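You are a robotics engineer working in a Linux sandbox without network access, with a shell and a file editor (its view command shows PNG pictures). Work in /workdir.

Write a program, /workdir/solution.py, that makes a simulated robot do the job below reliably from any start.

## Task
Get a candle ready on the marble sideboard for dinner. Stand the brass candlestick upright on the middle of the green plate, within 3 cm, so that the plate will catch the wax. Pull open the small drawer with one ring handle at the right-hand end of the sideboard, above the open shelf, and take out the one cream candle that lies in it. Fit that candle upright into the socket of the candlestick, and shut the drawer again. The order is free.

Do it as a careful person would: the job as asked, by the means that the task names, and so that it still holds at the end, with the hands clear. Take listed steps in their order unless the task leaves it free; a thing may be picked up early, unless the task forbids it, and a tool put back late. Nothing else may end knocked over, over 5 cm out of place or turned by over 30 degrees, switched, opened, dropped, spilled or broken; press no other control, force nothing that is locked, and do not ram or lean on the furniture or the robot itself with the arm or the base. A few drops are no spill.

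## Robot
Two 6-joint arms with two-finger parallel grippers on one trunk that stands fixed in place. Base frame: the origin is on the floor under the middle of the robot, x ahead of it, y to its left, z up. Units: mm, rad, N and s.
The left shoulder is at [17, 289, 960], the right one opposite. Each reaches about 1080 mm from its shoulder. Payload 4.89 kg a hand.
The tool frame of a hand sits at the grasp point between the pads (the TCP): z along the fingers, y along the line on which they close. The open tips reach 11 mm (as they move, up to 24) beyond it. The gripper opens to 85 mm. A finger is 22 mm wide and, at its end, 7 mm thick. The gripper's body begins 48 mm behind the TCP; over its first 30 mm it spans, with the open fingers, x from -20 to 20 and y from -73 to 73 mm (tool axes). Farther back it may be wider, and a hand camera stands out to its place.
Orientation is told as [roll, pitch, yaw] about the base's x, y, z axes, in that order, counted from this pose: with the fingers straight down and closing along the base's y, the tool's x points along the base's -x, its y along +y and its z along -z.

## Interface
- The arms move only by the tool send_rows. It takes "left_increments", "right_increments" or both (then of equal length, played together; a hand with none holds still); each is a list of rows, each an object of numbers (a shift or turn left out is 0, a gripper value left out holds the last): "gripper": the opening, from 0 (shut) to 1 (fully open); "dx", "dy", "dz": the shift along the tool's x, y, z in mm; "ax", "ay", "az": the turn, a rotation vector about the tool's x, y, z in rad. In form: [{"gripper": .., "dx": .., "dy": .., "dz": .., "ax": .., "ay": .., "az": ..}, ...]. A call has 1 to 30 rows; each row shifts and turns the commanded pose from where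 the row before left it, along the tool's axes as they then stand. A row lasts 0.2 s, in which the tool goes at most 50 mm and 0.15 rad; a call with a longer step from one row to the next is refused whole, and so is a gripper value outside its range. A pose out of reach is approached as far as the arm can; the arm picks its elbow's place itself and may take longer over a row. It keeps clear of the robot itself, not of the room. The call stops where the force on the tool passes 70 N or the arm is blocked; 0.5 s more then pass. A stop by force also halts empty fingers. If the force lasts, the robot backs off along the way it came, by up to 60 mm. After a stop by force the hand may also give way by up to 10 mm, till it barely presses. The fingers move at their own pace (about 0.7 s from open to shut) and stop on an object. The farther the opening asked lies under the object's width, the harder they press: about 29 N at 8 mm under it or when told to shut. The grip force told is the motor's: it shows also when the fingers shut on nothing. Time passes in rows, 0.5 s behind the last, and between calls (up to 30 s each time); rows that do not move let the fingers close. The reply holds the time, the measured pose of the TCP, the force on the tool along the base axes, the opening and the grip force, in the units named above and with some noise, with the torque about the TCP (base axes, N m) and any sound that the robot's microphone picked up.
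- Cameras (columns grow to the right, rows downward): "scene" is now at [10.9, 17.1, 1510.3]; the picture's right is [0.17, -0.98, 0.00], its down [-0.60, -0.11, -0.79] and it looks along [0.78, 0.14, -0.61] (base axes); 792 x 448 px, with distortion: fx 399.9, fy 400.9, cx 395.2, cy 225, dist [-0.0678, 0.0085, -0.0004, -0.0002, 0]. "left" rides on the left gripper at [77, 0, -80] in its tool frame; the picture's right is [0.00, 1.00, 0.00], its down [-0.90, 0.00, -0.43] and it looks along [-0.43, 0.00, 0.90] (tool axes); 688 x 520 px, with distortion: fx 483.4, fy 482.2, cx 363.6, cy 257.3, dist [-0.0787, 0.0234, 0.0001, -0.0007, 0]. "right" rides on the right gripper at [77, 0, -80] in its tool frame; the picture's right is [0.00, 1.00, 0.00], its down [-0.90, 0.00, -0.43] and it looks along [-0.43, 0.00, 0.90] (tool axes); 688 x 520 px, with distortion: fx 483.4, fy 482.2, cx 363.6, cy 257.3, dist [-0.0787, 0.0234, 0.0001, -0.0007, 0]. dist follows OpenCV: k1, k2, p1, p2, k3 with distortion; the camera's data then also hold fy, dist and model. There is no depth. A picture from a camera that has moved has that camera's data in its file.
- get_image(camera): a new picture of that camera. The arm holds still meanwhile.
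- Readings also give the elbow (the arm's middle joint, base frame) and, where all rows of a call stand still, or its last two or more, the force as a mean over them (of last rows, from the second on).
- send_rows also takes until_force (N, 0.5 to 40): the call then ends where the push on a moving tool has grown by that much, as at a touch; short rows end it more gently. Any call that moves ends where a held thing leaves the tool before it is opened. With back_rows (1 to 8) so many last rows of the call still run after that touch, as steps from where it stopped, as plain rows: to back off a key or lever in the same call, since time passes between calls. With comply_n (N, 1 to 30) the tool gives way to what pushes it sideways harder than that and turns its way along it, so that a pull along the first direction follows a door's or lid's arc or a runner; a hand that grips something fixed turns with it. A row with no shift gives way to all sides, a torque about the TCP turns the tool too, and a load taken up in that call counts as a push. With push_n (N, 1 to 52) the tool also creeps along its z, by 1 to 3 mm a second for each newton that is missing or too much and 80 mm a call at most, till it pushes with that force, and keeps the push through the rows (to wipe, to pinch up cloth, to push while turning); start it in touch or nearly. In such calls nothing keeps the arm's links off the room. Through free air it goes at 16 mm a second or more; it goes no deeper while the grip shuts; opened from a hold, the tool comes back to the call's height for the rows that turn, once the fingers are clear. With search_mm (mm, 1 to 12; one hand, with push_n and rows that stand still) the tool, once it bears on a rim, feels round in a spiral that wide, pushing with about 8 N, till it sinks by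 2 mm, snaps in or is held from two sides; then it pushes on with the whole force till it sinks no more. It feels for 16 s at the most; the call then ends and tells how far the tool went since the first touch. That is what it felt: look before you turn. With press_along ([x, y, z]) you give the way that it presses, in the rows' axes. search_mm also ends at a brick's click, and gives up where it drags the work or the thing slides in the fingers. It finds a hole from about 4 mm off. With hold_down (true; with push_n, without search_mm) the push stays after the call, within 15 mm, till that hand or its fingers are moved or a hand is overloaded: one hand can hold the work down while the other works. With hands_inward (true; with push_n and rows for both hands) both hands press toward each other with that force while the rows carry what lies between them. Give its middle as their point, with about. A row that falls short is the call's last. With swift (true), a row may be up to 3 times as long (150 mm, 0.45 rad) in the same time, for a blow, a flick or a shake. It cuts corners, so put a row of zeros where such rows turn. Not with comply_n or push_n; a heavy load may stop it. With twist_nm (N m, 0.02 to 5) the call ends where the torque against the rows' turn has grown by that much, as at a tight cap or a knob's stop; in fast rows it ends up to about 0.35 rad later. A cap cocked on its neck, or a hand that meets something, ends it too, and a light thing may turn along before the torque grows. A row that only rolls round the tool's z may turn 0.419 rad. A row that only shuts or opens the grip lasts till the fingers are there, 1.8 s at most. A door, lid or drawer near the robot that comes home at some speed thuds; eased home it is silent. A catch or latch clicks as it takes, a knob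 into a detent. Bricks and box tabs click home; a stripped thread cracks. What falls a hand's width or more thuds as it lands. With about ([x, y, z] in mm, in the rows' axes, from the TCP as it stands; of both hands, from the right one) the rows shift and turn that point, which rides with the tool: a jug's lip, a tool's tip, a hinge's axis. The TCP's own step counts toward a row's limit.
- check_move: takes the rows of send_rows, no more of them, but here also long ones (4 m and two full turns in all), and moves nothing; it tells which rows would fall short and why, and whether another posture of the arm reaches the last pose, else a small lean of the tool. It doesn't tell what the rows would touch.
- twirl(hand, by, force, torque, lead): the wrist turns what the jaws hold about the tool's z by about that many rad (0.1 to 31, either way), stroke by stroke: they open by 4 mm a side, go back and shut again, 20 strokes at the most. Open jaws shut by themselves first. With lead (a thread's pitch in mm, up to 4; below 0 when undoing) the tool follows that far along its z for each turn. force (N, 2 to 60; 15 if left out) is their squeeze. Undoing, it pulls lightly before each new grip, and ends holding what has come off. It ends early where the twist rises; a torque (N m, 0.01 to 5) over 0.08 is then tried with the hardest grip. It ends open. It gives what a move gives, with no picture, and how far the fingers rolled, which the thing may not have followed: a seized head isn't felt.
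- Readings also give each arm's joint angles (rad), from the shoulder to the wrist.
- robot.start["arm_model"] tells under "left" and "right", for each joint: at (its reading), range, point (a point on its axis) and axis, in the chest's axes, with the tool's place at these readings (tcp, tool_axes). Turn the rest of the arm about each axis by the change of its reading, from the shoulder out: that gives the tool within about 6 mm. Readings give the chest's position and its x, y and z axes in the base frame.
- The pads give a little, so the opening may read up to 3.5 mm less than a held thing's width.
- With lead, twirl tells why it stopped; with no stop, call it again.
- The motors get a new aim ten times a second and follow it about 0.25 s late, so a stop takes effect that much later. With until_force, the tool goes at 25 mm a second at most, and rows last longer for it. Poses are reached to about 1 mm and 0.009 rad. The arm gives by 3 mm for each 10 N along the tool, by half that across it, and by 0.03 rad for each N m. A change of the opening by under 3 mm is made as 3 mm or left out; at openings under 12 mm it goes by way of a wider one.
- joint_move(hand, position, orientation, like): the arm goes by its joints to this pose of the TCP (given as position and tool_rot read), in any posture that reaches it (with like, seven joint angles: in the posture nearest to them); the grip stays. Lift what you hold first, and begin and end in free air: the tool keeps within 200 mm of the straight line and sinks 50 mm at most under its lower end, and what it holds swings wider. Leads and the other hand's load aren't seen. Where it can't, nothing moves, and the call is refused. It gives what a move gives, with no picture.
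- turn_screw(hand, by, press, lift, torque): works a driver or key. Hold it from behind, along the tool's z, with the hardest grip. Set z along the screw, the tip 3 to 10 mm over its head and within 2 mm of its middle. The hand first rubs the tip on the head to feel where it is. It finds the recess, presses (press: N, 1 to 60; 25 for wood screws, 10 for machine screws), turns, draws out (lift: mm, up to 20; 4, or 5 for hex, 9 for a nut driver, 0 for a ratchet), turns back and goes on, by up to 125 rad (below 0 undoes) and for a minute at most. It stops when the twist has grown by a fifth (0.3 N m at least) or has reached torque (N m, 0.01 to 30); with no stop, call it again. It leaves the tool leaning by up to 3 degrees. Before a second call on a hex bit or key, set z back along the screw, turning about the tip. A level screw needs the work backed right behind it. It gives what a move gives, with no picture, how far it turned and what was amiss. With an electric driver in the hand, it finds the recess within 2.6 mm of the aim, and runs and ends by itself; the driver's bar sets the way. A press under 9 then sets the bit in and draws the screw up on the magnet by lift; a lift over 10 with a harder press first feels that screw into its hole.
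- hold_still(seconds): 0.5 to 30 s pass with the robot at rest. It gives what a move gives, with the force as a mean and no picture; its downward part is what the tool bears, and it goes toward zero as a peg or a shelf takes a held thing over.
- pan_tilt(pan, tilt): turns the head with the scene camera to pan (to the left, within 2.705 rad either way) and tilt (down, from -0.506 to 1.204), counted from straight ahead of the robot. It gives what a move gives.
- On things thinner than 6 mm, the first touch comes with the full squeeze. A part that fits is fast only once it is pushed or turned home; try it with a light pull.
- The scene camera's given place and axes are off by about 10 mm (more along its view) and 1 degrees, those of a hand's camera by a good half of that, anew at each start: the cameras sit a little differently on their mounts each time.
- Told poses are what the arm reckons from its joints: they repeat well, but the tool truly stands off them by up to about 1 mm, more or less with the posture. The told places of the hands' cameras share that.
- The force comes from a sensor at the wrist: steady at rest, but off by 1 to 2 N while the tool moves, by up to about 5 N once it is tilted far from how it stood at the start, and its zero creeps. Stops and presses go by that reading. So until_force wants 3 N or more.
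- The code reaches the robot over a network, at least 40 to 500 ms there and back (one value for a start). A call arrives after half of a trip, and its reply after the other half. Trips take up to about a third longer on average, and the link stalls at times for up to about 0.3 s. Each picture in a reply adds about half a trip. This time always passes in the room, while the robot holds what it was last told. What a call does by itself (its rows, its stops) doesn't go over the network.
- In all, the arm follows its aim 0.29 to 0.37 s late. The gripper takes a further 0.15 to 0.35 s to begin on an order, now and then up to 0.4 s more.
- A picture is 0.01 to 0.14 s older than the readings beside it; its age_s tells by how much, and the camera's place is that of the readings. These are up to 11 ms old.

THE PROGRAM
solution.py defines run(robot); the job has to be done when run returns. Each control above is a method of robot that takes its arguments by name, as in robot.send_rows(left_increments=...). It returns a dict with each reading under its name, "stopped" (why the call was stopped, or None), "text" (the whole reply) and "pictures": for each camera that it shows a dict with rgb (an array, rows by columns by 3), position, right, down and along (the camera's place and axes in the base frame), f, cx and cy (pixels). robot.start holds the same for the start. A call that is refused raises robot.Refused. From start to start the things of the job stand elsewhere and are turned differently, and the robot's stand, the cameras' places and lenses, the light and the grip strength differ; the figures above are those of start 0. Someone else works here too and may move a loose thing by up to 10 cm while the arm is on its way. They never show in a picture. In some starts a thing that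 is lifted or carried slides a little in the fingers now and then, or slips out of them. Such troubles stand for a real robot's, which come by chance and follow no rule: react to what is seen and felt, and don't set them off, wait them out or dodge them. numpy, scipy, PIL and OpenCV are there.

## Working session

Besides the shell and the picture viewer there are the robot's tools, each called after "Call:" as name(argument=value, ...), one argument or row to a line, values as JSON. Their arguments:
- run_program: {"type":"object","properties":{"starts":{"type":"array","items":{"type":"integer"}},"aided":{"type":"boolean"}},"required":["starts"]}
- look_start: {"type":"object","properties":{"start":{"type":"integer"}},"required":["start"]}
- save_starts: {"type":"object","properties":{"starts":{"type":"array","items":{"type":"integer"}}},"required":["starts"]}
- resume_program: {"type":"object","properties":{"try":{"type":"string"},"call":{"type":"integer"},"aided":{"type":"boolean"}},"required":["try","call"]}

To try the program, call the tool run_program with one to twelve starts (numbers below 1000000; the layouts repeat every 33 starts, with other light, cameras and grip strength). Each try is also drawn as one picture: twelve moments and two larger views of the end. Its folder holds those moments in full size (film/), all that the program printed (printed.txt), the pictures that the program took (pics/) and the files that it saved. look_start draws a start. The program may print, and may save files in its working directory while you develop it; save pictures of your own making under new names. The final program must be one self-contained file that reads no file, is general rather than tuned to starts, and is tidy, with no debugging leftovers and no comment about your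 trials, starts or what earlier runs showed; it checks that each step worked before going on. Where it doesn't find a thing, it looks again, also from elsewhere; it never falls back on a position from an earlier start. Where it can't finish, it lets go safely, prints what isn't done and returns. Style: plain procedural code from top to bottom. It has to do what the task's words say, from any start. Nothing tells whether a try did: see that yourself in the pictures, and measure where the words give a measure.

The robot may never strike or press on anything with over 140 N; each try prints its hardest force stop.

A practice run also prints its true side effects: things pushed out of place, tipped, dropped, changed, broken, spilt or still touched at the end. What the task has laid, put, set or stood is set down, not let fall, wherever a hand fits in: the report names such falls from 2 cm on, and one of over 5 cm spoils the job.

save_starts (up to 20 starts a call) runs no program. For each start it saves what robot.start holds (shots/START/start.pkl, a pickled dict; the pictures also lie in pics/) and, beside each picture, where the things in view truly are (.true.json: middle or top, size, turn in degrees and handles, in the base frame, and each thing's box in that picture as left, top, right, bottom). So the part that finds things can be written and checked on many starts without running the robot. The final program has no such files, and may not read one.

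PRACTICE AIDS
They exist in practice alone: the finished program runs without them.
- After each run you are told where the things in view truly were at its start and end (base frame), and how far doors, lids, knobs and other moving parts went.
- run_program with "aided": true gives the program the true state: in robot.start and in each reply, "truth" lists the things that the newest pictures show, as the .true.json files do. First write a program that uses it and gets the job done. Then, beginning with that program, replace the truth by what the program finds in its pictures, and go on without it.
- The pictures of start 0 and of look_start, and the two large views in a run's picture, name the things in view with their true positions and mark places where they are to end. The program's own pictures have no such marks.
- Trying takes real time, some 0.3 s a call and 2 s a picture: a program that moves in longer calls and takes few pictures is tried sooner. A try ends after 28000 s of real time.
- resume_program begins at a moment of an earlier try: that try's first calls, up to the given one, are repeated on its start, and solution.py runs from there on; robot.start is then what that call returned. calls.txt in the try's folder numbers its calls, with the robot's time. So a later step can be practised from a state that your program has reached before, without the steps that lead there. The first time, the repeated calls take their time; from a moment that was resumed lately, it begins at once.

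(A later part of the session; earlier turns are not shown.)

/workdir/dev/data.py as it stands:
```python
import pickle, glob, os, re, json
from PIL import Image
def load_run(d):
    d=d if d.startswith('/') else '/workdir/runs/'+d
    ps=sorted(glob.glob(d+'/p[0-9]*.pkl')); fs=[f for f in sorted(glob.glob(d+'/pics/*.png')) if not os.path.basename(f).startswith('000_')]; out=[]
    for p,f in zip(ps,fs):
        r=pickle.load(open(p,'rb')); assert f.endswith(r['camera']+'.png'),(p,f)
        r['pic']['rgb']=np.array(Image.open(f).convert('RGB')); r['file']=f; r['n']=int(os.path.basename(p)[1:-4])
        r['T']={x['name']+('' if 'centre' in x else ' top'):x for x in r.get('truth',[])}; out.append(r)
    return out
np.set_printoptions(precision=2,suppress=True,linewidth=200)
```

```bash
cd /workdir; cat dev/p3_find.py
```

```text
# ---------------------------------------------------------------- looking

def look(bot, camera):
    """A new view. A hand's camera is set true by its fingers when they are wide open."""
    rest(bot)
    picture = bot.robot.get_image(camera=camera)["pictures"][camera]
    if camera in SIDE and opening(bot, camera) > WIDE_OPEN - 1 and bot.mount_quality[camera] < .93:
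        mount, quality = camera_mount(picture)
        if quality > bot.mount_quality[camera]:
            bot.mount[camera], bot.mount_quality[camera] = mount, quality
    return make_view(picture, bot.mount.get(camera))


def view_poses(bot, hand, target, pitches, distances, ahead=None):
    """Free tool poses from which the hand's camera sees target, the better ones first, each with its line of sight."""
    ahead = heading_of(target - bot.base[hand]) if ahead is None else ahead
    choices = sorted(product(range(-100, 101, 10), enumerate(pitches), enumerate(distances)),
                     key=lambda c: abs(c[0]) / 30 + .6 * c[1][0] + c[2][0])
    places, axes = map(np.array, zip(*[camera_pose(target, ahead + deg(a), deg(pitch), distance)
                                       for a, (_, pitch), (_, distance) in choices]))
    sights = target - places - axes @ CAMERA_AT
    rays = target - sights[:, None] * np.linspace(.25, 1, 16)[:, None]
    balls, radii = arm_balls(bot, OTHER[hand], joints(bot, OTHER[hand]))
    open_sight = (np.linalg.norm(rays[:, :, None] - balls[0], axis=-1) - radii).min((1, 2)) > 15
    for urn in bot.things["urns"]:
        open_sight &= post_distance(rays, *urn).min(1) > 0
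    usable = open_sight & (clearance(bot, hand, joints_for(bot, hand, places, axes)) > 35)
    return list(zip(places[usable], axes[usable], sights[usable]))


def views_of(bot, hand, target, pitches=(50, 35, 65, 20), distances=(350, 430, 520, 620), ahead=None):
    """Up to three views of target by a hand's camera, each from another side; the arm goes there as they are asked for."""
    tried = []
    for p, R, sight in view_poses(bot, hand, target, pitches, distances, ahead):
        if len(tried) < 3 and all(unit(sight) @ other < np.cos(deg(18)) for other in tried):
            tried.append(unit(sight))
            if not travel(bot, hand, p, R, width=WIDE_OPEN):
                yield look(bot, hand)


def head_views(bot):
    """Views by the head's camera: as it stands, then turned to either side."""
    yield look(bot, "scene")
    pan = bot.robot.start["head pan, tilt"][0]
    for by, tilt in ((.3, .55), (-.3, .55), (0, .45), (.7, .6), (-.7, .6), (0, .65)):
        bot.now.update(bot.robot.pan_tilt(pan=pan + by, tilt=tilt))
        yield look(bot, "scene")


# ---------------------------------------------------------------- finding the things

def on_board(bot, inward, leftward, height=TOP):
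    """A place given from the ring of the shut drawer: into the sideboard, along it to the left, and above the floor."""
    return bot.board[0] + bot.board[1] @ [inward, leftward, height]


def note_board(bot, p, R):
    bot.board = flat(p), axes_at(heading_of(R[:, 0]))
    bot.things["urns"] = [(on_board(bot, *urn), *size) for urn in URNS for size in ((75, TOP, 1100), (150, 1100, 1380))]


def note_stick(bot, foot):
    bot.stick = foot
    bot.things["stick"] = [(foot, 55, TOP, foot[2] + 25), (foot, 28, TOP, foot[2] + STICK_HEIGHT)]
    if bot.candle_fitted:
        bot.things["stick"].append((foot, 22, TOP, foot[2] + STICK_HEIGHT - SOCKET_DEPTH + CANDLE_LENGTH))


def see_sideboard(bot, view):
    """Find the right front corner of the marble anywhere in the view."""
    ahead = heading_of(view.axes[:, 2])
    poses = [(flat(view.at) + 750 * level(ahead), axes_at(ahead + deg(a))) for a in range(-60, 61, 4)]
    rough = search([view], pale, slab_outline, poses, grid((level(ahead), 450, 25), (level(ahead + np.pi / 2), 800, 25)), 25)
    seen, quality = fit([view], pale, slab_outline, rough, (30, 30, 0, 1, 1, 4), (16, 8, 4, 2.5))
    if quality > .8:
        note_board(bot, *seen)
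    return quality > .8


def see_corner(bot, view):
    """Correct the sideboard's place by a hand's view of the marble's corner with the drawer's ring under it."""
    p, R = bot.board
    poses = [(p, R @ axes_at(deg(a))) for a in range(-4, 5, 2)]
    rough = search([view], pale, slab_outline, poses, grid((R[:, 0], 72, 8), (R[:, 1], 72, 8)), 8)
    seen, quality = fit([view], pale, slab_outline, rough, (15, 15, 0, 0, 0, 3), (12, 6, 3, 2.5))
    ring = see_ring(view, seen) if quality > .5 else None
    if ring is not None:
        note_board(bot, ring, seen[1])
    return ring is not None


def see_ring(view, board):
    """The middle of the drawer's ring, if it hangs near the place where it does when the drawer is shut."""
    p, R = board
    rough = search([view], bright, ring_outline, [(p + RING_HEIGHT * UP, R)], grid((R[:, 0], 24, 3), (R[:, 1], 24, 2), (UP, 6, 3)), 2.5)
    (p, _), quality = fit([view], bright, ring_outline, rough, (6, 6, 2, 0, 0, 0), (5, 3, 2.5))
    return p if quality > .55 else None


def places_on_top(bot, view):
    """Places 70 mm apart on the marble that the view shows, and finer steps round them."""
    places = [on_board(bot, u, v) for u, v in product(range(20, 450, 70), range(-170, 1000, 70))
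              if min(length(np.subtract(urn, (u, v))) for urn in URNS) > 100]
    poses = [(p, np.eye(3)) for p in places if length(flat(p - view.at)) > 70
             and in_picture(view, p + np.outer((0, 70), UP), -60).any()]
    return poses, grid(*[(way, 35, 5) for way in bot.board[1].T[:2]])


def see_plate(bot, view):
    """Find the plate on the marble."""
    poses, shifts = places_on_top(bot, view)
    if not poses:
        return False
    rough = search([view], green, plate_outline, poses, shifts, 8)
    (p, _), quality = fit([view], green, plate_outline, rough, (10, 10, 2, 0, 0, 0))
    found = quality * in_picture(view, plate_outline(view, p, np.eye(3))[0]).mean() > .45
    if found:
        bot.plate = flat(p) + (TOP + PLATE_FLOOR) * UP
        bot.things["plate"] = [(bot.plate, PLATE_RADIUS, TOP, TOP + PLATE_RIM)]
    return found


def fit_stick(view, foot, leans=(0,)):
    """The pose of the candlestick near foot as the view shows it, or None. leans are the tilts to try, in degrees."""
    poses = [(foot + STICK_HEIGHT / 2 * (UP - R[:, 2]), R) for lean in leans
             for R in [turn(level(a) * deg(lean)) for a in deg(range(0, 360, 45 if lean else 360))]]
    X, Y, _ = np.eye(3)
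    rough = search([view], brass, stick_outline, poses, grid((X, 16, 2), (Y, 16, 2), (UP, 4 + max(leans), 2)), 2)
    lean = 3 if max(leans) else .4
    seen, quality = fit([view], brass, stick_outline, rough, (5, 5, 3, lean, lean, 0))
    return seen if quality > .55 and in_picture(view, stick_outline(view, *seen)[0]).mean() > .35 else None


def see_stick(bot, view):
    """Find the candlestick standing on the marble, on the plate or, leaning, on the plate's rim."""
    poses, shifts = places_on_top(bot, view)
    if not poses:
        return False
    p = search([view], brass, stick_outline, poses, shifts, 4)[0]
    from_plate = np.inf if bot.plate is None else length(flat(p - bot.plate))
    floor = TOP + PLATE_FLOOR * (from_plate < 50)
    seen = fit_stick(view, flat(p) + floor * UP)
    if seen is None and from_plate < 170:
        seen = fit_stick(view, flat(p) + (TOP + 14) * UP, (4, 8, 12))
        floor = seen and seen[0][2]
    if seen is not None:
        note_stick(bot, flat(seen[0] + STICK_STEM * seen[1][:, 2]) + floor * UP)
    return seen is not None


def find(bot, see, place, hands):
    """Look closely for a thing last seen at place; failing that, from the head and along the whole top.

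    Returns the hand that saw it, which stays where it is."""
    for target in [place, None] + [on_board(bot, 180, v) for v in (50, 350, 650)]:
        if target is None:
            if not any(see(bot, view) for view in head_views(bot)):
                continue
            target = bot.plate if see is see_plate else bot.stick
        for hand in hands:
            if any(see(bot, view) for view in views_of(bot, hand, target + 40 * UP)):
                return hand
            park(bot, hand)
    raise Trouble("the plate is not to be seen" if see is see_plate else "the candlestick is not to be seen standing")


def fit_candle_ends(views, outline, rough, slack):
    """Fit the candle's sides, find its ends along them, and fit it again."""
    seen, _ = fit(views, pale, outline, rough, slack)
    seen = search(views, pale, outline, [seen], grid((seen[1][:, 2], 60, 1)), 1.5)
    return fit(views, pale, outline, seen, slack, (4, 2.5, 2.5))


def see_lying_candle(view, middle, R, reach):
    """The pose of the candle lying within reach of middle along the axes R, whichever way it points, or None."""
    poses = [(middle - CANDLE_LENGTH / 2 * level(a), axes_along(level(a))) for a in deg(range(0, 180, 3))]
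    p, axes = search([view], pale, candle_outline, poses, grid((R[:, 0], reach[0], 12), (R[:, 1], reach[1], 8)), 8)
    middle, best = p + CANDLE_LENGTH / 2 * axes[:, 2], (None, .6)
    for way in (axes[:, 2], -axes[:, 2]):
        ways = [axes_at(deg(a)) @ way for a in range(-3, 4)]
        poses = [(middle - CANDLE_LENGTH / 2 * w, axes_along(w)) for w in ways]
        rough = search([view], pale, candle_outline, poses, grid((way, 90, 6), (np.cross(UP, way), 8, 2)), 2)
        best = max(best, fit_candle_ends([view], candle_outline, rough, (2, 2, 2, .7, .7, 0)), key=lambda found: found[1])
    return best[0]


def see_held_candle(views, tool, held):
    """The pose of the candle in a hand at the pose tool. It may have slid and swivelled since it sat there at held."""
    p, R = compose(tool, held)
    across = tool[1][:, 1]
    grip = p + (tool[0] - p) @ R[:, 2] * R[:, 2]
    poses = [(grip + Q @ (p - grip), Q @ R) for Q in [turn(across * deg(a)) for a in range(-15, 16)]]
    shifts = grid((R[:, 2], 30, 10), (across, 10, 2), (np.cross(R[:, 2], across), 9, 3))
    seen, quality = fit_candle_ends(views, butt_outline, search(views, pale, butt_outline, poses, shifts, 3), (3, 3, 3, 1.5, 1.5, 0))
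    return seen if quality > .55 else None
```

```bash
cd /workdir; cat dev/p4_task.py; cat dev/devlog.py
```

```text
# ---------------------------------------------------------------- looking round

def by_nearness(bot, place):
    return sorted(SIDE, key=lambda hand: length(place - bot.base[hand]))


def survey(bot):
    """Find the sideboard, the plate and the candlestick: from the head first, then more exactly by a hand."""
    for hand in ("right", "left"):
        park(bot, hand)
    for view in head_views(bot):
        if bot.board is not None or see_sideboard(bot, view):
            if all([bot.plate is not None or see_plate(bot, view), bot.stick is not None or see_stick(bot, view)]):
                bot.clutter = 0.
                break
    if bot.board is None:
        raise Trouble("the sideboard is not to be seen")
    corner, ahead = on_board(bot, 0, -30, 880), heading_of(bot.board[1][:, 0])
    for hand in by_nearness(bot, corner):
        seen = any(see_corner(bot, view) for view in views_of(bot, hand, corner, (40, 50, 30), (430, 370, 500), ahead))
        park(bot, hand)
        if seen:
            break
    else:
        raise Trouble("the drawer is not to be seen")
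    for see, place in ((see_plate, bot.plate), (see_stick, bot.stick)):
        if place is None:
            park(bot, find(bot, see, on_board(bot, 180, 300), list(SIDE)))
    bot.clutter = 0.


# ---------------------------------------------------------------- the candlestick

def stick_grip(bot, hand, foot):
    """A tool pose on the stem of the candlestick at foot that the arm can come to and lift from, or None."""
    p = foot + STICK_STEM * UP
    for a in (0, 10, -10, 20, -20, 35, -35, 50, -50):
        R = hand_axes(heading_of(foot - bot.base[hand]) - SIDE[hand] * .13 + deg(a), deg(22))
        if line_clearance(bot, hand, [(p - 130 * R[:, 2], R), (p, R), (p + 56 * UP, R)], ("stick", "plate")) > 5:
            return p, R
    return None


def next_carry(bot):
    """The hand that carries the candlestick and where to: the plate or, if it can't reach, where the other hand can."""
    takers = [hand for hand in by_nearness(bot, bot.stick) if stick_grip(bot, hand, bot.stick)]
    for hand in takers:
        if stick_grip(bot, hand, bot.plate):
            return hand, bot.plate
    places = [on_board(bot, u, v) for u, v in product(range(80, 300, 30), range(-100, 700, 30))]
    for place in sorted(places, key=lambda p: length(p - bot.base["left"]) + length(p - bot.base["right"])):
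        if takers and length(place - bot.plate) > 190 and all(stick_grip(bot, hand, place) for hand in SIDE):
            return takers[0], place
    raise Trouble("the candlestick can't be brought to the plate")


def back_away(bot, hand):
    """Open the fingers and draw them off an upright thing."""
    set_fingers(bot, hand, WIDE_OPEN)
    bot.load[hand] = NO_LOAD
    bot.way_back.pop(hand, None)
    p, R = bot.aim[hand]
    follow(bot, hand, [(p - 55 * unit(flat(R[:, 2])), R), (p - 130 * R[:, 2], R)], step=25)


def take_stick(bot, hand):
    """Close the hand on the stem, looking at each stage whether it still stands where it did."""
    foot = bot.stick
    p, R = stick_grip(bot, hand, foot)
    if travel(bot, hand, p - 130 * R[:, 2], R, width=WIDE_OPEN):
        return False
    for back, options in ((60, {}), (0, {"until_force": 6})):
        if not see_stick(bot, look(bot, hand)) or length(bot.stick - foot) > 25 or move(
                bot, hand, bot.stick + STICK_STEM * UP - back * R[:, 2], step=20, **options):
            move(bot, hand, p - 130 * R[:, 2])
            return False
    rest(bot)
    if 15 < set_fingers(bot, hand, 0) < 36:
        bot.way_back[hand] = []
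        return True
    back_away(bot, hand)
    return False


def set_stick_down(bot, hand, goal):
    """Lower the candlestick onto goal. If it has slid and swivelled in the fingers, it touches early,
    on the edge of its foot, and is then eased upright in a loose grip."""
    move(bot, hand, flat(goal) + bot.aim[hand][0][2] * UP, step=10)
    rest(bot)
    move(bot, hand, flat(goal) + (TOP + STICK_STEM - 12) * UP, step=4, until_force=4)
    rest(bot)
    held = opening(bot, hand) > 15
    if held and pose(bot, hand)[0][2] > goal[2] + STICK_STEM + 6:
        log('EARLY', pose(bot, hand)[0][2] - goal[2] - STICK_STEM)
        set_fingers(bot, hand, 35)
        move(bot, hand, goal + STICK_STEM * UP, step=3)
    return held


def carry_stick(bot, hand, goal):
    """Carry the candlestick low to goal; over the plate the other hand's camera gives the aim. True if it was set down."""
    height, onto_plate = (TOP + STICK_STEM + 56) * UP, goal is bot.plate
    stopped = move(bot, hand, flat(bot.aim[hand][0]) + height, step=10)
    for _ in range(3):
        grip = stick_grip(bot, hand, goal)
        stopped = stopped or grip is None or move(bot, hand, flat(goal) + height, grip[1], step=25, spin=.07)
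        note_stick(bot, pose(bot, hand)[0] - STICK_STEM * UP)
        if stopped or not onto_plate or not any(see_plate(bot, view) for view in views_of(bot, OTHER[hand], goal + 30 * UP)):
            break
        goal, expected = bot.plate, goal
        if length(goal - expected) < 15:
            break
        park(bot, OTHER[hand])
    if stopped:
        goal = flat(pose(bot, hand)[0]) + goal[2] * UP
    set_down = opening(bot, hand) > 15 and set_stick_down(bot, hand, goal)
    note_stick(bot, goal)
    back_away(bot, hand)
    return set_down


def stand_stick(bot, tolerance=8.):
    """Bring the candlestick onto the middle of the plate, until it has been set down and a close look shows it there."""
    set_down = True
    for attempt in range(9):
        eye = find(bot, see_plate, bot.plate, by_nearness(bot, bot.plate))
        if not see_stick(bot, look(bot, eye)):
            park(bot, eye)
            find(bot, see_stick, bot.stick, by_nearness(bot, bot.stick))
        for hand in SIDE:
            park(bot, hand)
        if set_down and length(flat(bot.stick - bot.plate)) < min(tolerance + 2 * attempt, 24):
            return
        hand, goal = next_carry(bot)
        if take_stick(bot, hand):
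            set_down = carry_stick(bot, hand, goal)
        park(bot, hand)
    raise Trouble("the candlestick would not come to stand on the middle of the plate")


# ---------------------------------------------------------------- the drawer

def drawer_axes(bot, out):
    """The hand gets steeper as the drawer comes out, so that the wrist keeps clear of the trunk."""
    return hand_axes(heading_of(bot.board[1][:, 0]), deg(np.interp(out, [0, DRAWER_PULL], [30, 75])))


def push_pose(bot, out, above=0.):
    """The shut fingertips on the drawer's front, beside the ring."""
    R = drawer_axes(bot, out)
    return on_board(bot, -out, 70, 835 + above) - 24 * R[:, 2], R


def pull_pose(bot, out):
    """The fingers on the sides of the ring, swung up toward the robot."""
    R = drawer_axes(bot, out)
    return on_board(bot, -25 - out, 0, RING_HEIGHT + 17.5) - 14 * R[:, 2], R


def drawer_hand(bot, pose_at):
    for hand in by_nearness(bot, bot.board[0]):
        if line_clearance(bot, hand, [pose_at(bot, out) for out in range(40, 411, 37)], ("drawer",)) > 0:
            return hand
    raise Trouble("the drawer is out of reach")


def look_at_ring(bot, hand):
    """Bring the open hand before the shut drawer. Returns the middle of the ring, or None."""
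    U, R = bot.board[1][:, 0], drawer_axes(bot, 0)
    for back, above in ((70, 30), (110, 60)):
        if not travel(bot, hand, on_board(bot, 0, 0, RING_HEIGHT + above) - back * U, R, width=WIDE_OPEN):
            ring = see_ring(look(bot, hand), bot.board)
            if ring is not None:
                return ring
    return None


def open_drawer(bot):
    """Take the ring by its sides, swing it up and pull; if it is lost on the way, shut the drawer and begin anew."""
    hand = drawer_hand(bot, pull_pose)
    for _ in range(4):
        ring = look_at_ring(bot, hand)
        if ring is None:
            break
        note_board(bot, ring, bot.board[1])
        U, R = bot.board[1][:, 0], drawer_axes(bot, 0)
        grip = on_board(bot, -13, 0, RING_HEIGHT + 6)
        follow(bot, hand, [(grip - 17 * U - 3 * UP, R), (grip, R)], step=15, width=75)
        if not 50 < set_fingers(bot, hand, 40) < 62:
            move(bot, hand, grip - 60 * U + 25 * UP, width=WIDE_OPEN, step=15)
            continue
        swing = [(grip + 25 * (UP * (1 - np.cos(a)) - U * np.sin(a)), R) for a in deg([15, 30, 45, 60, 75])]
        bot.drawer_out = DRAWER_PULL
        stopped = follow(bot, hand, swing, step=10) or follow(
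            bot, hand, [pull_pose(bot, out) for out in np.linspace(0, DRAWER_PULL, 29)[1:]])
        pulled = not stopped and opening(bot, hand) > 50
        set_fingers(bot, hand, 75)
        shift(bot, hand, 160 * UP if pulled else 200 * UP - 60 * bot.aim[hand][1][:, 2])
        if pulled:
            return park(bot, hand)
        shut_drawer(bot)
    raise Trouble("the drawer could not be pulled open by its ring")


def shut_drawer(bot):
    """Ease the drawer home with the fingertips, until its ring hangs where it did."""
    hand, U = drawer_hand(bot, push_pose), bot.board[1][:, 0]
    for _ in range(3):
        out = bot.drawer_out + 25
        if travel(bot, hand, *push_pose(bot, out, 120), width=0) or move(bot, hand, *push_pose(bot, out), step=8, until_force=8):
            shift(bot, hand, 100 * UP)
            bot.drawer_out = min(bot.drawer_out + 15, 400.)
            continue
        if not follow(bot, hand, [push_pose(bot, t) for t in np.linspace(out, 8, 27)], until_force=25):
            move(bot, hand, *push_pose(bot, -18), step=.9, until_force=15)
        p, R = pose(bot, hand)
        bot.drawer_out = max(0., SLAB_FRONT - (p + 24 * R[:, 2] - bot.board[0]) @ U)
        shift(bot, hand, 30 * UP - 60 * U, step=20)
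        if bot.drawer_out < 5:
            ring = look_at_ring(bot, hand)
            if ring is not None and (ring - bot.board[0]) @ U > -3:
                bot.drawer_out = 0.
                return park(bot, hand)
            bot.drawer_out = DRAWER_PULL
    raise Trouble("the drawer would not shut")


# ---------------------------------------------------------------- the candle

def socket_axes(bot, hand):
    """Tool axes in which the hand can lower the candle into the socket and draw back, or None."""
    p = bot.stick + (STICK_HEIGHT + CANDLE_MIDDLE) * UP
    for a in (30, 40, 20, 50, 60, -40, -50, -30, -60, -20, 70, -70):
        heading = heading_of(bot.stick - bot.base[hand]) + SIDE[hand] * deg(a)
        R, flatter, steeper = (hand_axes(heading, deg(pitch)) @ np.diag([-1., -1., 1.]) for pitch in (15, 9, 21))
        way = [(p + 70 * UP, R), (p, flatter), (p, steeper), (p - 35 * UP, R), (p - 35 * UP - 130 * R[:, 2], R)]
        if line_clearance(bot, hand, way, ("stick",)) > 15:
            return R
    return None


def candle_grip(candle):
    """The tool pose on the middle of the lying candle, with the hand's camera toward the wick."""
    butt, axis = candle[0], candle[1][:, 2]
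    across = unit(np.cross(UP, axis))
    R = hand_axes(heading_of(-axis), deg(75) + np.arcsin(axis[2]))
    return butt + CANDLE_MIDDLE * axis + 16 * np.cross(axis, across), R


def way_out(bot, candle, p, R):
    """Tool poses that lift the candle clear; in the drawer its wick end is raised and it is drawn from under the marble."""
    butt, axis = candle[0], candle[1][:, 2]
    way = [(p + 12 * UP, R)]
    if butt[2] < TOP:
        Q = turn(unit(np.cross(axis, UP)) * max(0., deg(16) - np.arcsin(axis[2])))
        raised = butt + 12 * UP + Q @ (p - butt) + 15 * axis
        way += [(raised, Q @ R), (raised + 110 * Q @ axis, Q @ R)]
    return way + [(way[-1][0] + 130 * UP, way[-1][1])]


def find_candle(bot):
    """The pose of the candle, lying in the open drawer or else on the marble."""
    R = bot.board[1]
    in_drawer = on_board(bot, 270 - bot.drawer_out, 0, DRAWER_FLOOR + CANDLE_RADIUS)
    on_top = flat(bot.stick) + (TOP + CANDLE_RADIUS) * UP
    for middle, reach in ((in_drawer, (96, 152)), (on_top, (300, 400))):
        for hand in by_nearness(bot, middle):
            for view in views_of(bot, hand, middle, (60, 50, 70), (480, 420, 560), heading_of(R[:, 0])):
                candle = see_lying_candle(view, middle, R, reach)
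                if candle is not None:
                    return candle
            park(bot, hand)
    raise Trouble("the candle is not to be seen")


def candle_hand(bot, candle):
    p, R = candle_grip(candle)
    for hand in by_nearness(bot, p):
        if pose(bot, OTHER[hand]) is not None:
            park(bot, OTHER[hand])
        way = [(p + 95 * UP, R), (p + 25 * UP, R)] + way_out(bot, candle, p, R)[2:]
        if socket_axes(bot, hand) is not None and line_clearance(bot, hand, way, ("drawer", "plate")) > 0:
            return hand
    raise Trouble("the candle can't be brought to the candlestick")


def take_candle(bot, hand, candle):
    """Grip the lying candle and lift it clear. Returns its pose in the hand, or None."""
    p, R = candle_grip(candle)
    if travel(bot, hand, p + 95 * UP + 20 * candle[1][:, 2], R, width=50):
        return None
    seen, quality = fit([look(bot, hand)], pale, candle_outline, candle, (2, 2, 2, .7, .7, 0), (12, 6, 3, 2.5))
    if quality < .55:
        return None
    p, R = candle_grip(seen)
    move(bot, hand, p + 15 * UP, R, step=20)
    rest(bot)
    if move(bot, hand, p - 14 * UP, step=3, until_force=4):
        rest(bot)
        shift(bot, hand, 4.5 * UP)
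    if pose(bot, hand)[0][2] < p[2] + 6 and 18 < set_fingers(bot, hand, 0) < 30:
        held = compose(inverse(pose(bot, hand)), seen)
        way = way_out(bot, seen, *bot.aim[hand])
        if not (follow(bot, hand, way[:-1], step=12, spin=.05) or move(bot, hand, *way[-1], step=25)) and opening(bot, hand) > 18:
            bot.load[hand] = np.array([[*(held[0] + s * held[1][:, 2]), 18] for s in np.linspace(0, CANDLE_LENGTH, 13)])
            bot.way_back[hand] = way[::-1]
            return held
        if opening(bot, hand) > 18:
            bot.way_back[hand] = way[:1]
            let_go(bot)
            return None
    set_fingers(bot, hand, 50)
    shift(bot, hand, 110 * UP)
    return None


def socket_views(bot, eye):
    """Two views of the socket from sides well apart, both set so that they show it at its noted place."""
    rim = bot.stick + STICK_HEIGHT * UP
    poses = view_poses(bot, eye, rim + 30 * UP, (10, 20, 35), (250, 300, 360, 430, 500, 570))
    sights = np.array([sight for _, _, sight in poses]).reshape(-1, 3)
    behind = rim + unit(sights)[:, None] * np.linspace(0, 600, 25)[:, None]
    before_urn = post_distance(behind, *bot.things["urns"][0]).min(1) < 25
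    blur = np.linalg.norm(sights, axis=1) * (1 - unit(sights)[:, 2]) * (1 + .6 * before_urn)
    ways = unit(flat(sights))
    worth = (np.abs(np.cross(ways[:, None], ways)[..., 2]) + .02) / np.hypot(blur[:, None], blur)
    untried, found = np.ones(len(poses), bool), []
    for _ in range(5):
        if len(found) == 2 or not untried.any():
            break
        if found:
            i = (worth[found[0][0]] * untried).argmax()
        else:
            pair = np.unravel_index((worth * np.outer(untried, untried)).argmax(), worth.shape)
            i = min(pair, key=lambda k: length(poses[k][0] - pose(bot, eye)[0]))
        untried &= unit(sights) @ unit(sights[i]) < np.cos(deg(8))
        if not travel(bot, eye, *poses[i][:2], width=WIDE_OPEN):
            view = look(bot, eye)
            seen = fit_stick(view, bot.stick)
            if seen is not None:
                found.append((i, view, seen[0] + STICK_HEIGHT * seen[1][:, 2]))
    if found:
        rim = np.average([top for _, _, top in found], 0, [blur[i] ** -4 for i, _, _ in found])
        note_stick(bot, flat(rim) + bot.stick[2] * UP)
    return [corrected(view, (top, np.eye(3)), (bot.stick + STICK_HEIGHT * UP, np.eye(3))) for _, view, top in found]


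def hold_over_socket(bot, hand, held, gap):
    """Turn the held candle upright over the socket and bring its butt gently down to gap above the rim."""
    now = compose(pose(bot, hand), held)
    R = turn_between(now[1][:, 2], UP) @ bot.aim[hand][1]
    rim = bot.stick + STICK_HEIGHT * UP
    height = max(now[0][2] - rim[2], gap)
    shift(bot, hand, (rim[2] + height - now[0][2]) * UP, step=5)
    move(bot, hand, rim + height * UP - R @ held[0], R, step=10, spin=.04)
    if height > gap + 1 and shift(bot, hand, (gap - height) * UP, step=4, until_force=5):
        shift(bot, hand, gap * UP, step=5)


def lower_into_socket(bot, hand, held, doubtful):
    """Lower the candle gently; where it meets the rim, try a little to either side along doubtful. True once it is home."""
    rim = bot.stick + STICK_HEIGHT * UP
    for nudge in (0, 1.2, -1.2):
        steer(bot, hand, held[0], rim + 3 * UP + nudge * doubtful)
        depth = 0.
        for push in (4, 10):
            touched = shift(bot, hand, (depth - SOCKET_DEPTH - 12) * UP, step=2, until_force=push)
            rest(bot)
            depth = rim[2] - compose(pose(bot, hand), held)[0][2]
            log('nudge', nudge, 'depth', depth, compose(pose(bot, hand), held)[0] - rim, touched and touched[:20])
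            if opening(bot, hand) < 18:
                return False
            if depth < 4 or not touched:
                break
        if touched and depth > SOCKET_DEPTH - 8:
            return True
        shift(bot, hand, (max(depth, 0) + 3.5) * UP, step=5)
        if abs(depth) > 4:
            break
    shift(bot, hand, 5 * UP, step=5)
    return False


def insert_candle(bot, hand, held):
    """Carry the candle over the socket, line it up by the other hand's camera and lower it in. False if it is lost."""
    eye, over_socket = OTHER[hand], False
    for _ in range(10):
        if not over_socket:
            R = socket_axes(bot, hand)
            over_socket = R is not None and not travel(bot, hand, bot.stick + (STICK_HEIGHT + 45) * UP - R @ held[0], R, 30, .1)
        if opening(bot, hand) < 18:
            return False
        views = socket_views(bot, eye) if over_socket else []
        if not views:
            park(bot, find(bot, see_stick, bot.stick, [eye]))
            over_socket = False
            continue
        seen = see_held_candle(views, pose(bot, hand), held)
        if seen is None:
            shift(bot, hand, 10 * UP, step=5)
            continue
        held = compose(inverse(pose(bot, hand)), seen)
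        log('candle over socket', seen[0] - bot.stick - STICK_HEIGHT * UP, np.degrees(seen[1][:2, 2]), 'held', held[0], held[1][:, 2])
        if length(seen[0] - bot.stick - (STICK_HEIGHT + 8) * UP) > 8 or seen[1][2, 2] < np.cos(deg(1.5)):
            hold_over_socket(bot, hand, held, 8)
            continue
        hold_over_socket(bot, hand, held, 4)
        if lower_into_socket(bot, hand, held, unit(sum(unit(flat(bot.stick - view.at)) for view in views))):
            return True
    raise Trouble("the candle would not go into the socket")


def candle_stands(bot, view):
    """Whether the view shows the candle upright and at its full depth in the socket."""
    stick = fit_stick(view, bot.stick)
    if stick is None:
        return False
    home = compose(stick, ((STICK_HEIGHT - SOCKET_DEPTH) * UP, np.eye(3)))
    seen, quality = fit([view], pale, fitted_outline, home, (1, 1, 2, 1.5, 1.5, 0))
    return quality > .5 and length(seen[0] - home[0]) < 6 and abs(seen[1][:, 2] @ view.axes[:, 0]) < np.sin(deg(5))


def fit_candle(bot):
    """Fetch the candle and fit it; if it slips from the fingers, find it and take it again."""
    for _ in range(6):
        candle = find_candle(bot)
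        hand = candle_hand(bot, candle)
        held = take_candle(bot, hand, candle)
        if held is not None and insert_candle(bot, hand, held):
            bot.candle_fitted = True
        if bot.load[hand] is not NO_LOAD:
            back_away(bot, hand)
            note_stick(bot, bot.stick)
            park(bot, hand)
            target = bot.stick + (STICK_HEIGHT + 30) * UP
            bot.candle_fitted = any(candle_stands(bot, view)
                                    for view in views_of(bot, OTHER[hand], target, (10, 20, 35), (360, 430, 500, 570)))
            note_stick(bot, bot.stick)
            park(bot, OTHER[hand])
            if bot.candle_fitted:
                return
    raise Trouble("the candle could not be taken and fitted")


# ---------------------------------------------------------------- the job

def let_go(bot):
    """Set down whatever a hand holds, where it came from or under it, and lift the open hand off it."""
    for hand, way in list(bot.way_back.items()):
        if way:
            travel(bot, hand, *way[0], step=30, spin=.1) or follow(bot, hand, way, step=12, spin=.05, until_force=8)
        shift(bot, hand, -60 * UP, step=4, until_force=4)
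        if way:
            set_fingers(bot, hand, 50)
            shift(bot, hand, 130 * UP)
        back_away(bot, hand)


def run(robot):
    bot = connect(robot)
    steps = [("find the things", survey),
             ("stand the candlestick on the plate", stand_stick),
             ("open the drawer", open_drawer),
             ("fit the candle", fit_candle),
             ("shut the drawer", shut_drawer),
             ("check that the candlestick is on the middle of the plate", lambda bot: stand_stick(bot, 20.))]
    for i, (_, step) in enumerate(steps):
        try:
            step(bot)
        except (Trouble, robot.Refused) as trouble:
            let_go(bot)
            print(f"Stopped, as {trouble}. Not done: {'; '.join(name for name, _ in steps[i:])}.")
            return
    print("The candle stands ready on the plate and the drawer is shut.")

import pickle as _pickle, time as _time
class _Logged:
    def __init__(s, robot):
        s._r = robot; s.start = robot.start; s.Refused = robot.Refused; s.n = 0; s.h = 'left'; s.f = open('log.txt', 'w'); s.truth = {}; s.last = dict(robot.start); s._truth(robot.start)
    def _truth(s, r):
        for x in r.get('truth', []): s.truth[x['name'] + ('' if 'centre' in x else ' top')] = x
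    def __getattr__(s, name):
        def call(**kw):
            import traceback
            who = '>'.join(f.name for f in traceback.extract_stack()[:-1] if f.filename.endswith('solution.py') and f.name not in ('run', '_run', 'send', 'follow', '<module>'))
            r = getattr(s._r, name)(**kw); s.n += 1; s._truth(r); s.last.update(r)
            if name == 'get_image':
                d = {k: v for k, v in s.last.items() if k not in ('pictures', 'arm_model')}; d['who'] = who; d['camera'] = kw['camera']; d['pic'] = {k: v for k, v in r['pictures'][kw['camera']].items() if k != 'rgb'}
                _pickle.dump(d, open('p%03d.pkl' % s.n, 'wb')); s.f.write('%d %s PIC %s\n' % (s.n, who, kw['camera']))
            else:
                h = 'left' if 'left_increments' in kw else 'right' if 'right_increments' in kw else getattr(s, 'h', 'left'); s.h = h
                base = set(l.split(':')[0] for l in s.start['text'].split('\n'))
                extra = [l for l in r['text'].split('\n') if l.split(':')[0] not in base and 'joints allow' not in l]
                s.f.write('%d %s t%.0f %s %s F%s M%s op%s/%s %s %s\n' % (s.n, who, r['t'], h[0], r[h + '_position'], r[h + '_ft_force'], r[h + '_moment'], r[h + '_opening'], r[h + '_grip_force'], {k: v for k, v in kw.items() if 'incr' not in k} or '', ' '.join(extra)))
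            s.f.flush(); return r
        return call
def log(*a):
    with np.printoptions(precision=2, suppress=True, linewidth=200): _LOG.f.write('   # ' + ' '.join(str(round(x, 2)) if isinstance(x, float) else str(x) for x in a) + '\n'); _LOG.f.flush()
_run = run
def run(robot):
    global _LOG
    _LOG = _Logged(robot); t = _time.process_time(); _run(_LOG); log('cpu', _time.process_time() - t)
_fit = fit
def fit(views, kind, outline, pose, *a, **k):
    r = _fit(views, kind, outline, pose, *a, **k); nm = outline.__name__.replace('_outline', ''); T = _LOG.truth; e = ''
    p, R = r[0]
    key = {'stick': 'brass candlestick', 'plate': 'side plate', 'candle': 'spare candle', 'butt': 'spare candle'}.get(nm)
    if key in T: e = p + R[:, 2] * {'stick': 76, 'plate': 10}.get(nm, 178) - T[key]['centre']
    log('fit', nm, round(r[1], 2), p, 'err', e)
    return r
```

```bash
cd /workdir; ls runs/015_start9 | head -80; sh dev/brief.sh runs/015_start9 200 | head -150; cat dev/brief.sh; cat dev/summ.py; cat dev/lib.py
```

```text
calls.txt
film
film.png
log.txt
p004.pkl
p007.pkl
p011.pkl
p013.pkl
p017.pkl
p020.pkl
p025.pkl
p027.pkl
p031.pkl
p034.pkl
p039.pkl
p041.pkl
p045.pkl
p048.pkl
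p053.pkl
p055.pkl
p059.pkl
p062.pkl
p067.pkl
p069.pkl
p073.pkl
p076.pkl
p081.pkl
p083.pkl
p087.pkl
p090.pkl
p095.pkl
p097.pkl
p101.pkl
p104.pkl
p109.pkl
p111.pkl
p115.pkl
p118.pkl
p123.pkl
p125.pkl
p129.pkl
p132.pkl
pics
printed.txt
solution.py
grep -v ">rest \|PIC\|fit finger" /workdir/runs/$1/log.txt | sed -E 's/ M\[[^]]*\]//; s/(left|right)_mean force: \[[^]]*\]//g; s/stopped in row ([0-9]+) \((left|right) hand\): the force on the tool changed.*/TOUCH/; s/<genexpr>>//g; s/<lambda>>//' | cut -c1-${2:-150}
import sys,re,glob,numpy as np
for d in sorted(sum([glob.glob('/workdir/runs/'+a) for a in sys.argv[1:]],[])):
    L=open(d+'/log.txt').read().split('\n'); q={}; ev=[]; big=(0,'')
    for l in L:
        m=re.match(r'   # fit (\S+) ([\d.]+)',l)
        if m and m[1]!='finger': q.setdefault(m[1],[]).append(int(float(m[2])*100))
        if 'EARLY' in l: ev.append(l.strip())
        m=re.match(r'   # nudge (\S+) depth (\S+) (\[.*?\])',l)
        if m: ev.append('n%s:%.0f'%(m[1],float(m[2]))+(re.sub(r'\s+',' ',m[3]) if float(m[2])<20 else ''))
        m=re.match(r'   # candle over socket (\[.*?\]) (\[.*?\])',l)
        if m: ev.append('o'+re.sub(r'\s+',' ',m[1]+m[2]))
        m=re.match(r'(\d+) (\S+) t(\d+) .* F\[(.*?)\]',l)
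        if m:
            f=np.linalg.norm(eval(m[4])); big=max(big,(round(f),m[1]+m[2][-30:]))
            if 'heard' in l: ev.append(m[1]+':'+re.search(r'heard: (\w+)',l)[1])
            if 'stopped' in l and 'changed by as much' not in l: ev.append('\n     STOP '+m[1]+' '+m[2]+' '+l[l.index('stopped'):][:130]+'\n    ')
    n=lambda s: sum(s in l and 'set_fingers' in l for l in L)
    print(d.split('/')[-1],'sticks',n('take_stick'),'rings',n('open_drawer')//2,'candles',n('take_candle'),'F',big,L[-2].strip()); print('   ',' '.join('%s:%s'%(k,','.join(map(str,v))) for k,v in q.items())); print('   ',*ev)
exec(open('/workdir/dev/p1_motion.py').read()); exec(open('/workdir/dev/p2_vision.py').read()); exec(open('/workdir/dev/p3_find.py').read()); exec(open('/workdir/dev/data.py').read())
def overlay(view,kind,outline,pose,zoom=2,crop=True,reach=2.5):
    P,N=outline(view,*pose); k=in_picture(view,P); P,N=P[k],N[k]; im=cv2.resize(view.rgb.astype(np.uint8),None,fx=zoom,fy=zoom,interpolation=cv2.INTER_CUBIC)[:,:,::-1].copy()
    if not len(P): return im
    o,w,px=edge_offsets(view,kind,P,N,reach); uv=(project(view,P)+.5)*zoom-.5
    for a,oo,ww in zip(uv,o,w): cv2.circle(im,tuple((a*16).round().astype(int)),16,(0,255,0) if abs(oo)<1.3 and ww>.5 else (0,0,255),-1,cv2.LINE_AA,4)
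    if crop: lo=np.maximum(uv.min(0)-30,0).astype(int); hi=(uv.max(0)+30).astype(int); im=im[lo[1]:hi[1],lo[0]:hi[0]]
    return im
def sheet(ims,name='s.png',W=1900):
    rows=[[]]
    for im in ims:
        if sum(i.shape[1] for i in rows[-1])+im.shape[1]>W and rows[-1]: rows.append([])
        rows[-1].append(im)
    out=[]
    for r in rows:
        h=max(i.shape[0] for i in r); a=np.hstack([np.pad(i,((0,h-i.shape[0]),(0,0),(0,0))) for i in r]); out.append(np.pad(a,((0,4),(0,max(0,W-a.shape[1])),(0,0)))[:,:W])
    cv2.imwrite('/workdir/dev/'+name,np.vstack(out))
def mounts(Rs):
    M={}
    for r in Rs:
        if r['camera']!='scene' and r['camera'] not in M and 'view_from' in r['who']: M[r['camera']]=camera_mount(r['pic'])[0]
    return M

_fit=fit; Q=[]
def fit(*a,**k):
    r=_fit(*a,**k); Q.append(round(r[1],2)); return rgrep: /workdir/runs/runs/015_start9/log.txt: No such file or directory
```

```bash
cd /workdir; python3 dev/summ.py '015_*'
```

```text
015_start10 sticks 1 rings 1 candles 1 F (9, '29stand_stick>carry_stick>move') # cpu 24.36
    slab:100,79 plate:93,92,78,87,88 stick:95,14,97,84,75,89,92,89,82,92,89,80 ring:80,91,90 candle:56,56,99,99,100 butt:93,93,94,94 fitted:75
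    o[-0.45 -2.91 43.9 ][0.18 0.71] o[-0.02 0.49 9.02][-0.02 -0.23] n0:32 n0:32
015_start11 sticks 1 rings 1 candles 1 F (16, '53open_drawer') # cpu 26.49
    slab:100,100 plate:80,91,77,87,88 stick:96,9,7,93,70,60,91,93,90,91,95,85,82 ring:80,89,89 candle:60,62,99,99,99 butt:95,95,95,95 fitted:87
    o[ 1.04 0.19 41.19][-0.13 0.54] o[0.78 0.86 7.62][-0.02 -0.29] n0:32 n0:32 110:thud
015_start12 sticks 1 rings 1 candles 1 F (8, '43stand_stick>carry_stick>move') # cpu 27.02
    slab:100,100 plate:53,99,100,77,91,91 stick:82,98,92,80,92,91,91,83,86,97,94,90,98,86,78 ring:84,90,88 candle:55,55,99,99,100 butt:89,89,88,88 fitted:85
    o[-1.6 -2.73 44.66][0.31 0.54] o[-0.39 -0.15 8.91][-0.16 -0.07] n0:32 n0:32
015_start13 sticks 1 rings 1 candles 1 F (7, '28stand_stick>carry_stick>move') # cpu 23.45
    slab:100,88 plate:89,100,79,90,89 stick:95,46,93,81,73,89,92,91,88,93,82,83 ring:78,89,85 candle:56,57,99,99,100 butt:92,92,85,85 fitted:71
    o[ 0.42 -1.78 43.69][-0.1 0.62] o[0.58 0.74 7.97][ 0.57 -0.14] n0:32 n0:32
015_start14 sticks 1 rings 1 candles 1 F (12, '48open_drawer') # cpu 26.73
    slab:99,78 plate:62,100,77,91,91 stick:86,74,75,63,76,90,95,96,93,82,72 ring:80,91,85 candle:53,56,99,99,100 butt:86,85,83,83 fitted:84
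    o[ 0.28 -2.85 43.63][-0.3 0.43] o[-0.32 0.18 8.89][ 0.21 -0.08] n0:32 n0:32
015_start23 sticks 1 rings 1 candles 1 F (6, '53open_drawer') # cpu 32.61
    slab:99,100 plate:59,94,66,89,86 stick:93,6,92,76,72,88,100,96,89,90,81,84 ring:78,89,89 candle:60,64,99,99,100 butt:68,90,69,81 fitted:96
    o[-2.96 1.59 39.72][ 3.03 -0.19] o[0.37 0.42 6.81][ 0.29 -0.46] n0:33 n0:33
015_start8 sticks 1 rings 1 candles 1 F (9, '28stand_stick>carry_stick>move') # cpu 29.93
    slab:99,84 plate:80,94,64,81,89 stick:95,8,8,93,89,85,94,94,95,89,91,83,87 ring:80,89,90 candle:54,57,99,99,100 butt:94,94,95,95 fitted:68
    o[-5.87 -2.35 41.15][1.19 2.01] o[-2.32 1.14 7.26][ 0.33 -0.04] n0:33 n0:32
015_start9 sticks 0 rings 0 candles 0 F (5, '86and_stick>take_stick>look>rest') # cpu 45.13
    slab:99,100 plate:81,100,100,100,100,100,100,100,100,100 stick:93,92,57,33,92,57,39,93,56,40,93,55,46,92,59,40,94,60,38,93,62,32,92,59,42,88,57,53 ring:81
   
```

```bash
cd /workdir; sh dev/brief.sh 015_start9 200 | head -50; ls runs/015_start9/pics | head -20
```

```text
1 survey>park>travel t2 r [342.7, -421.5, 1115.4] F[0.0, 0.2, -0.4] op85.3/0.1  
2 survey>park>travel t5 l [343.3, 421.6, 1116.4] F[0.3, 0.2, 0.4] op85.3/0.1  
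   # fit slab 0.99 [ 759.62 -157.45    0.  ] err 
   # fit plate 0.81 [927.65 -78.13 931.98] err 
   # fit stick 0.93 [905.46 175.53 927.36] err [27.63  7.52 -2.64]
5 survey>views_of>travel t12 r [532.6, -184.8, 1114.7] F[-1.1, -0.9, 1.8] op85.3/0.1  
   # fit slab 1.0 [ 752.14 -146.06    0.  ] err 
   # fit ring 0.81 [ 749.39 -146.3   832.77] err 
8 survey>park>travel t18 r [343.1, -421.5, 1115.1] F[0.5, 0.0, -0.4] op85.3/0.0  
9 stand_stick>find>views_of>travel t23 r [805.6, -125.8, 1186.1] F[-0.5, -0.3, 0.7] op85.3/0.1  
   # fit plate 1.0 [909.51 -73.59 929.52] err [ 0.51 -0.59 -0.48]
   # fit stick 0.92 [879.09 169.46 926.55] err [ 0.87  1.48 -3.45]
14 stand_stick>park>travel t31 r [342.9, -422.6, 1114.8] F[-0.2, 0.2, 0.3] op85.3/0.0  
15 stand_stick>take_stick>travel t35 l [759.5, 189.2, 1067.3] F[1.3, 0.4, 3.7] op85.3/0.0  
   # fit stick 0.58 [879.89 164.34 929.13] err [ 2.2  -2.49 -0.88]
18 stand_stick>take_stick>move t39 l [825.8, 173.8, 1041.1] F[1.0, 1.2, 4.3] op85.3/0.1  
   # fit stick 0.33 [874.32 166.16 929.81] err [-3.37 -0.71 -0.2 ]
21 stand_stick>take_stick>move t43 l [759.9, 189.2, 1066.7] F[1.2, 0.3, 3.3] op85.3/0.1  
22 stand_stick>park>travel t46 l [342.6, 421.6, 1115.3] F[0.3, 0.6, 0.6] op85.3/0.0  
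23 stand_stick>find>views_of>travel t52 r [788.2, -122.9, 1185.9] F[0.0, -0.1, 0.5] op85.3/0.0  
   # fit plate 1.0 [909.92 -73.53 929.26] err [ 0.92 -0.53 -0.74]
   # fit stick 0.92 [878.11 167.33 928.72] err [ 0.31 -0.39 -1.28]
28 stand_stick>park>travel t61 r [342.7, -421.8, 1115.1] F[-0.4, -0.3, 0.1] op85.3/0.0  
29 stand_stick>take_stick>travel t64 l [759.1, 187.5, 1066.8] F[1.6, 0.2, 3.7] op85.3/0.1  
   # fit stick 0.58 [880.18 164.38 928.97] err [ 2.3  -2.44 -1.04]
32 stand_stick>take_stick>move t69 l [825.7, 174.0, 1040.8] F[1.8, -0.1, 3.5] op85.3/0.1  
   # fit stick 0.39 [873.88 166.25 929.79] err [-3.98 -0.52 -0.22]
35 stand_stick>take_stick>move t73 l [759.4, 187.2, 1067.1] F[1.8, 0.3, 3.5] op85.3/0.0  
36 stand_stick>park>travel t76 l [342.3, 421.5, 1115.4] F[0.3, 0.9, 0.6] op85.3/0.0  
37 stand_stick>find>views_of>travel t82 r [788.1, -123.2, 1185.8] F[0.1, 0.0, 0.6] op85.3/0.1  
   # fit plate 1.0 [909.76 -73.73 929.32] err [ 0.76 -0.73 -0.68]
   # fit stick 0.93 [877.95 167.11 928.83] err [ 0.11 -0.59 -1.17]
42 stand_stick>park>travel t91 r [342.8, -422.3, 1114.7] F[0.2, 0.2, -0.2] op85.3/0.0  
43 stand_stick>take_stick>travel t95 l [758.8, 187.1, 1067.3] F[1.2, 0.3, 4.3] op85.3/0.1  
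   # fit stick 0.57 [879.93 164.51 929.06] err [ 2.17 -2.42 -0.94]
46 stand_stick>take_stick>move t99 l [825.0, 174.1, 1040.8] F[2.1, 0.5, 4.0] op85.3/0.0  
   # fit stick 0.4 [875.04 166.15 929.38] err [-2.57 -0.66 -0.63]
49 stand_stick>take_stick>move t103 l [758.7, 187.2, 1067.2] F[0.5, 0.9, 4.4] op85.3/0.1  
50 stand_stick>park>travel t107 l [342.5, 422.0, 1115.8] F[0.7, 1.6, 0.4] op85.3/0.1  
51 stand_stick>find>views_of>travel t112 r [788.1, -123.2, 1186.1] F[-0.5, 0.1, 0.7] op85.3/0.3  
   # fit plate 1.0 [909.9  -73.9  929.34] err [ 0.9  -0.9  -0.66]
   # fit stick 0.93 [878.12 166.94 928.76] err [ 0.33 -0.76 -1.25]
56 stand_stick>park>travel t121 r [342.7, -422.1, 1115.1] F[0.4, 0.2, -0.1] op85.3/0.1  
57 stand_stick>take_stick>travel t125 l [758.8, 187.6, 1067.9] F[1.3, 0.3, 4.4] op85.3/0.0  
   # fit stick 0.55 [879.99 164.31 928.98] err [ 2.25 -2.55 -1.03]
60 stand_stick>take_stick>move t129 l [824.5, 174.3, 1041.7] F[0.9, 0.2, 4.4] op85.3/0.0  
   # fit stick 0.46 [880.2  165.08 928.72] err [ 2.45 -1.81 -1.29]
63 stand_stick>take_stick>move t133 l [759.1, 188.1, 1067.2] F[1.9, 0.3, 3.4] op85.3/0.0  
64 stand_stick>park>travel t137 l [342.2, 422.5, 1115.6] F[0.3, -0.2, 0.8] op85.3/0.1  
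65 stand_stick>find>views_of>travel t142 r [788.7, -123.6, 1186.0] F[0.3, -0.1, 0.3] op85.3/0.1  
000_left.json
000_left.png
000_right.json
000_right.png
000_scene.json
000_scene.png
005_scene.json
005_scene.png
009_right.json
009_right.png
015_right.json
015_right.png
017_right.json
017_right.png
023_left.json
023_left.png
026_left.json
026_left.png
033_right.json
033_right.png
```

```bash
cd /workdir; grep -n "finger\|PIC" runs/015_start9/log.txt | head -24; cat dev/data.py; for s in 8 10 11 12 13 14 23; do echo $s $(grep "fit finger" runs/015_start$s/log.txt | awk '{print $4}' | tr '\n' ' '); done
```

```text
4:4 survey>head_views>look PIC scene
10:7 survey><genexpr>>views_of>look PIC right
11:   # fit finger 0.99 [ 530.1  -183.67 1121.62] err 
17:11 stand_stick>find><genexpr>>views_of>look PIC right
20:13 stand_stick>look PIC right
25:17 stand_stick>take_stick>look PIC left
26:   # fit finger 0.66 [ 762.67  188.45 1064.98] err 
30:20 stand_stick>take_stick>look PIC left
31:   # fit finger 0.58 [ 828.27  173.56 1039.05] err 
37:25 stand_stick>find><genexpr>>views_of>look PIC right
40:27 stand_stick>look PIC right
45:31 stand_stick>take_stick>look PIC left
46:   # fit finger 0.66 [ 762.1   187.34 1064.79] err 
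50:34 stand_stick>take_stick>look PIC left
51:   # fit finger 0.57 [ 827.65  174.24 1039.21] err 
57:39 stand_stick>find><genexpr>>views_of>look PIC right
60:41 stand_stick>look PIC right
65:45 stand_stick>take_stick>look PIC left
66:   # fit finger 0.68 [ 761.59  187.09 1065.51] err 
70:48 stand_stick>take_stick>look PIC left
71:   # fit finger 0.56 [ 826.88  174.3  1039.32] err 
77:53 stand_stick>find><genexpr>>views_of>look PIC right
80:55 stand_stick>look PIC right
85:59 stand_stick>take_stick>look PIC left
import pickle, glob, os, re, json
from PIL import Image
def load_run(d):
    d=d if d.startswith('/') else '/workdir/runs/'+d
    ps=sorted(glob.glob(d+'/p[0-9]*.pkl')); fs=[f for f in sorted(glob.glob(d+'/pics/*.png')) if not os.path.basename(f).startswith('000_')]; out=[]
    for p,f in zip(ps,fs):
        r=pickle.load(open(p,'rb')); assert f.endswith(r['camera']+'.png'),(p,f)
        r['pic']['rgb']=np.array(Image.open(f).convert('RGB')); r['file']=f; r['n']=int(os.path.basename(p)[1:-4])
        r['T']={x['name']+('' if 'centre' in x else ' top'):x for x in r.get('truth',[])}; out.append(r)
    return out
np.set_printoptions(precision=2,suppress=True,linewidth=200)
8 0.93 0.99
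10 0.99 0.99
11 0.94 1.0
12 0.94 0.78 0.47 1.0
13 0.96 1.0
14 1.0 0.38 0.34 0.76 0.91 0.89 0.72 0.87
23 0.91 0.97 0.82 0.85 0.82 0.91 0.84 0.86
```

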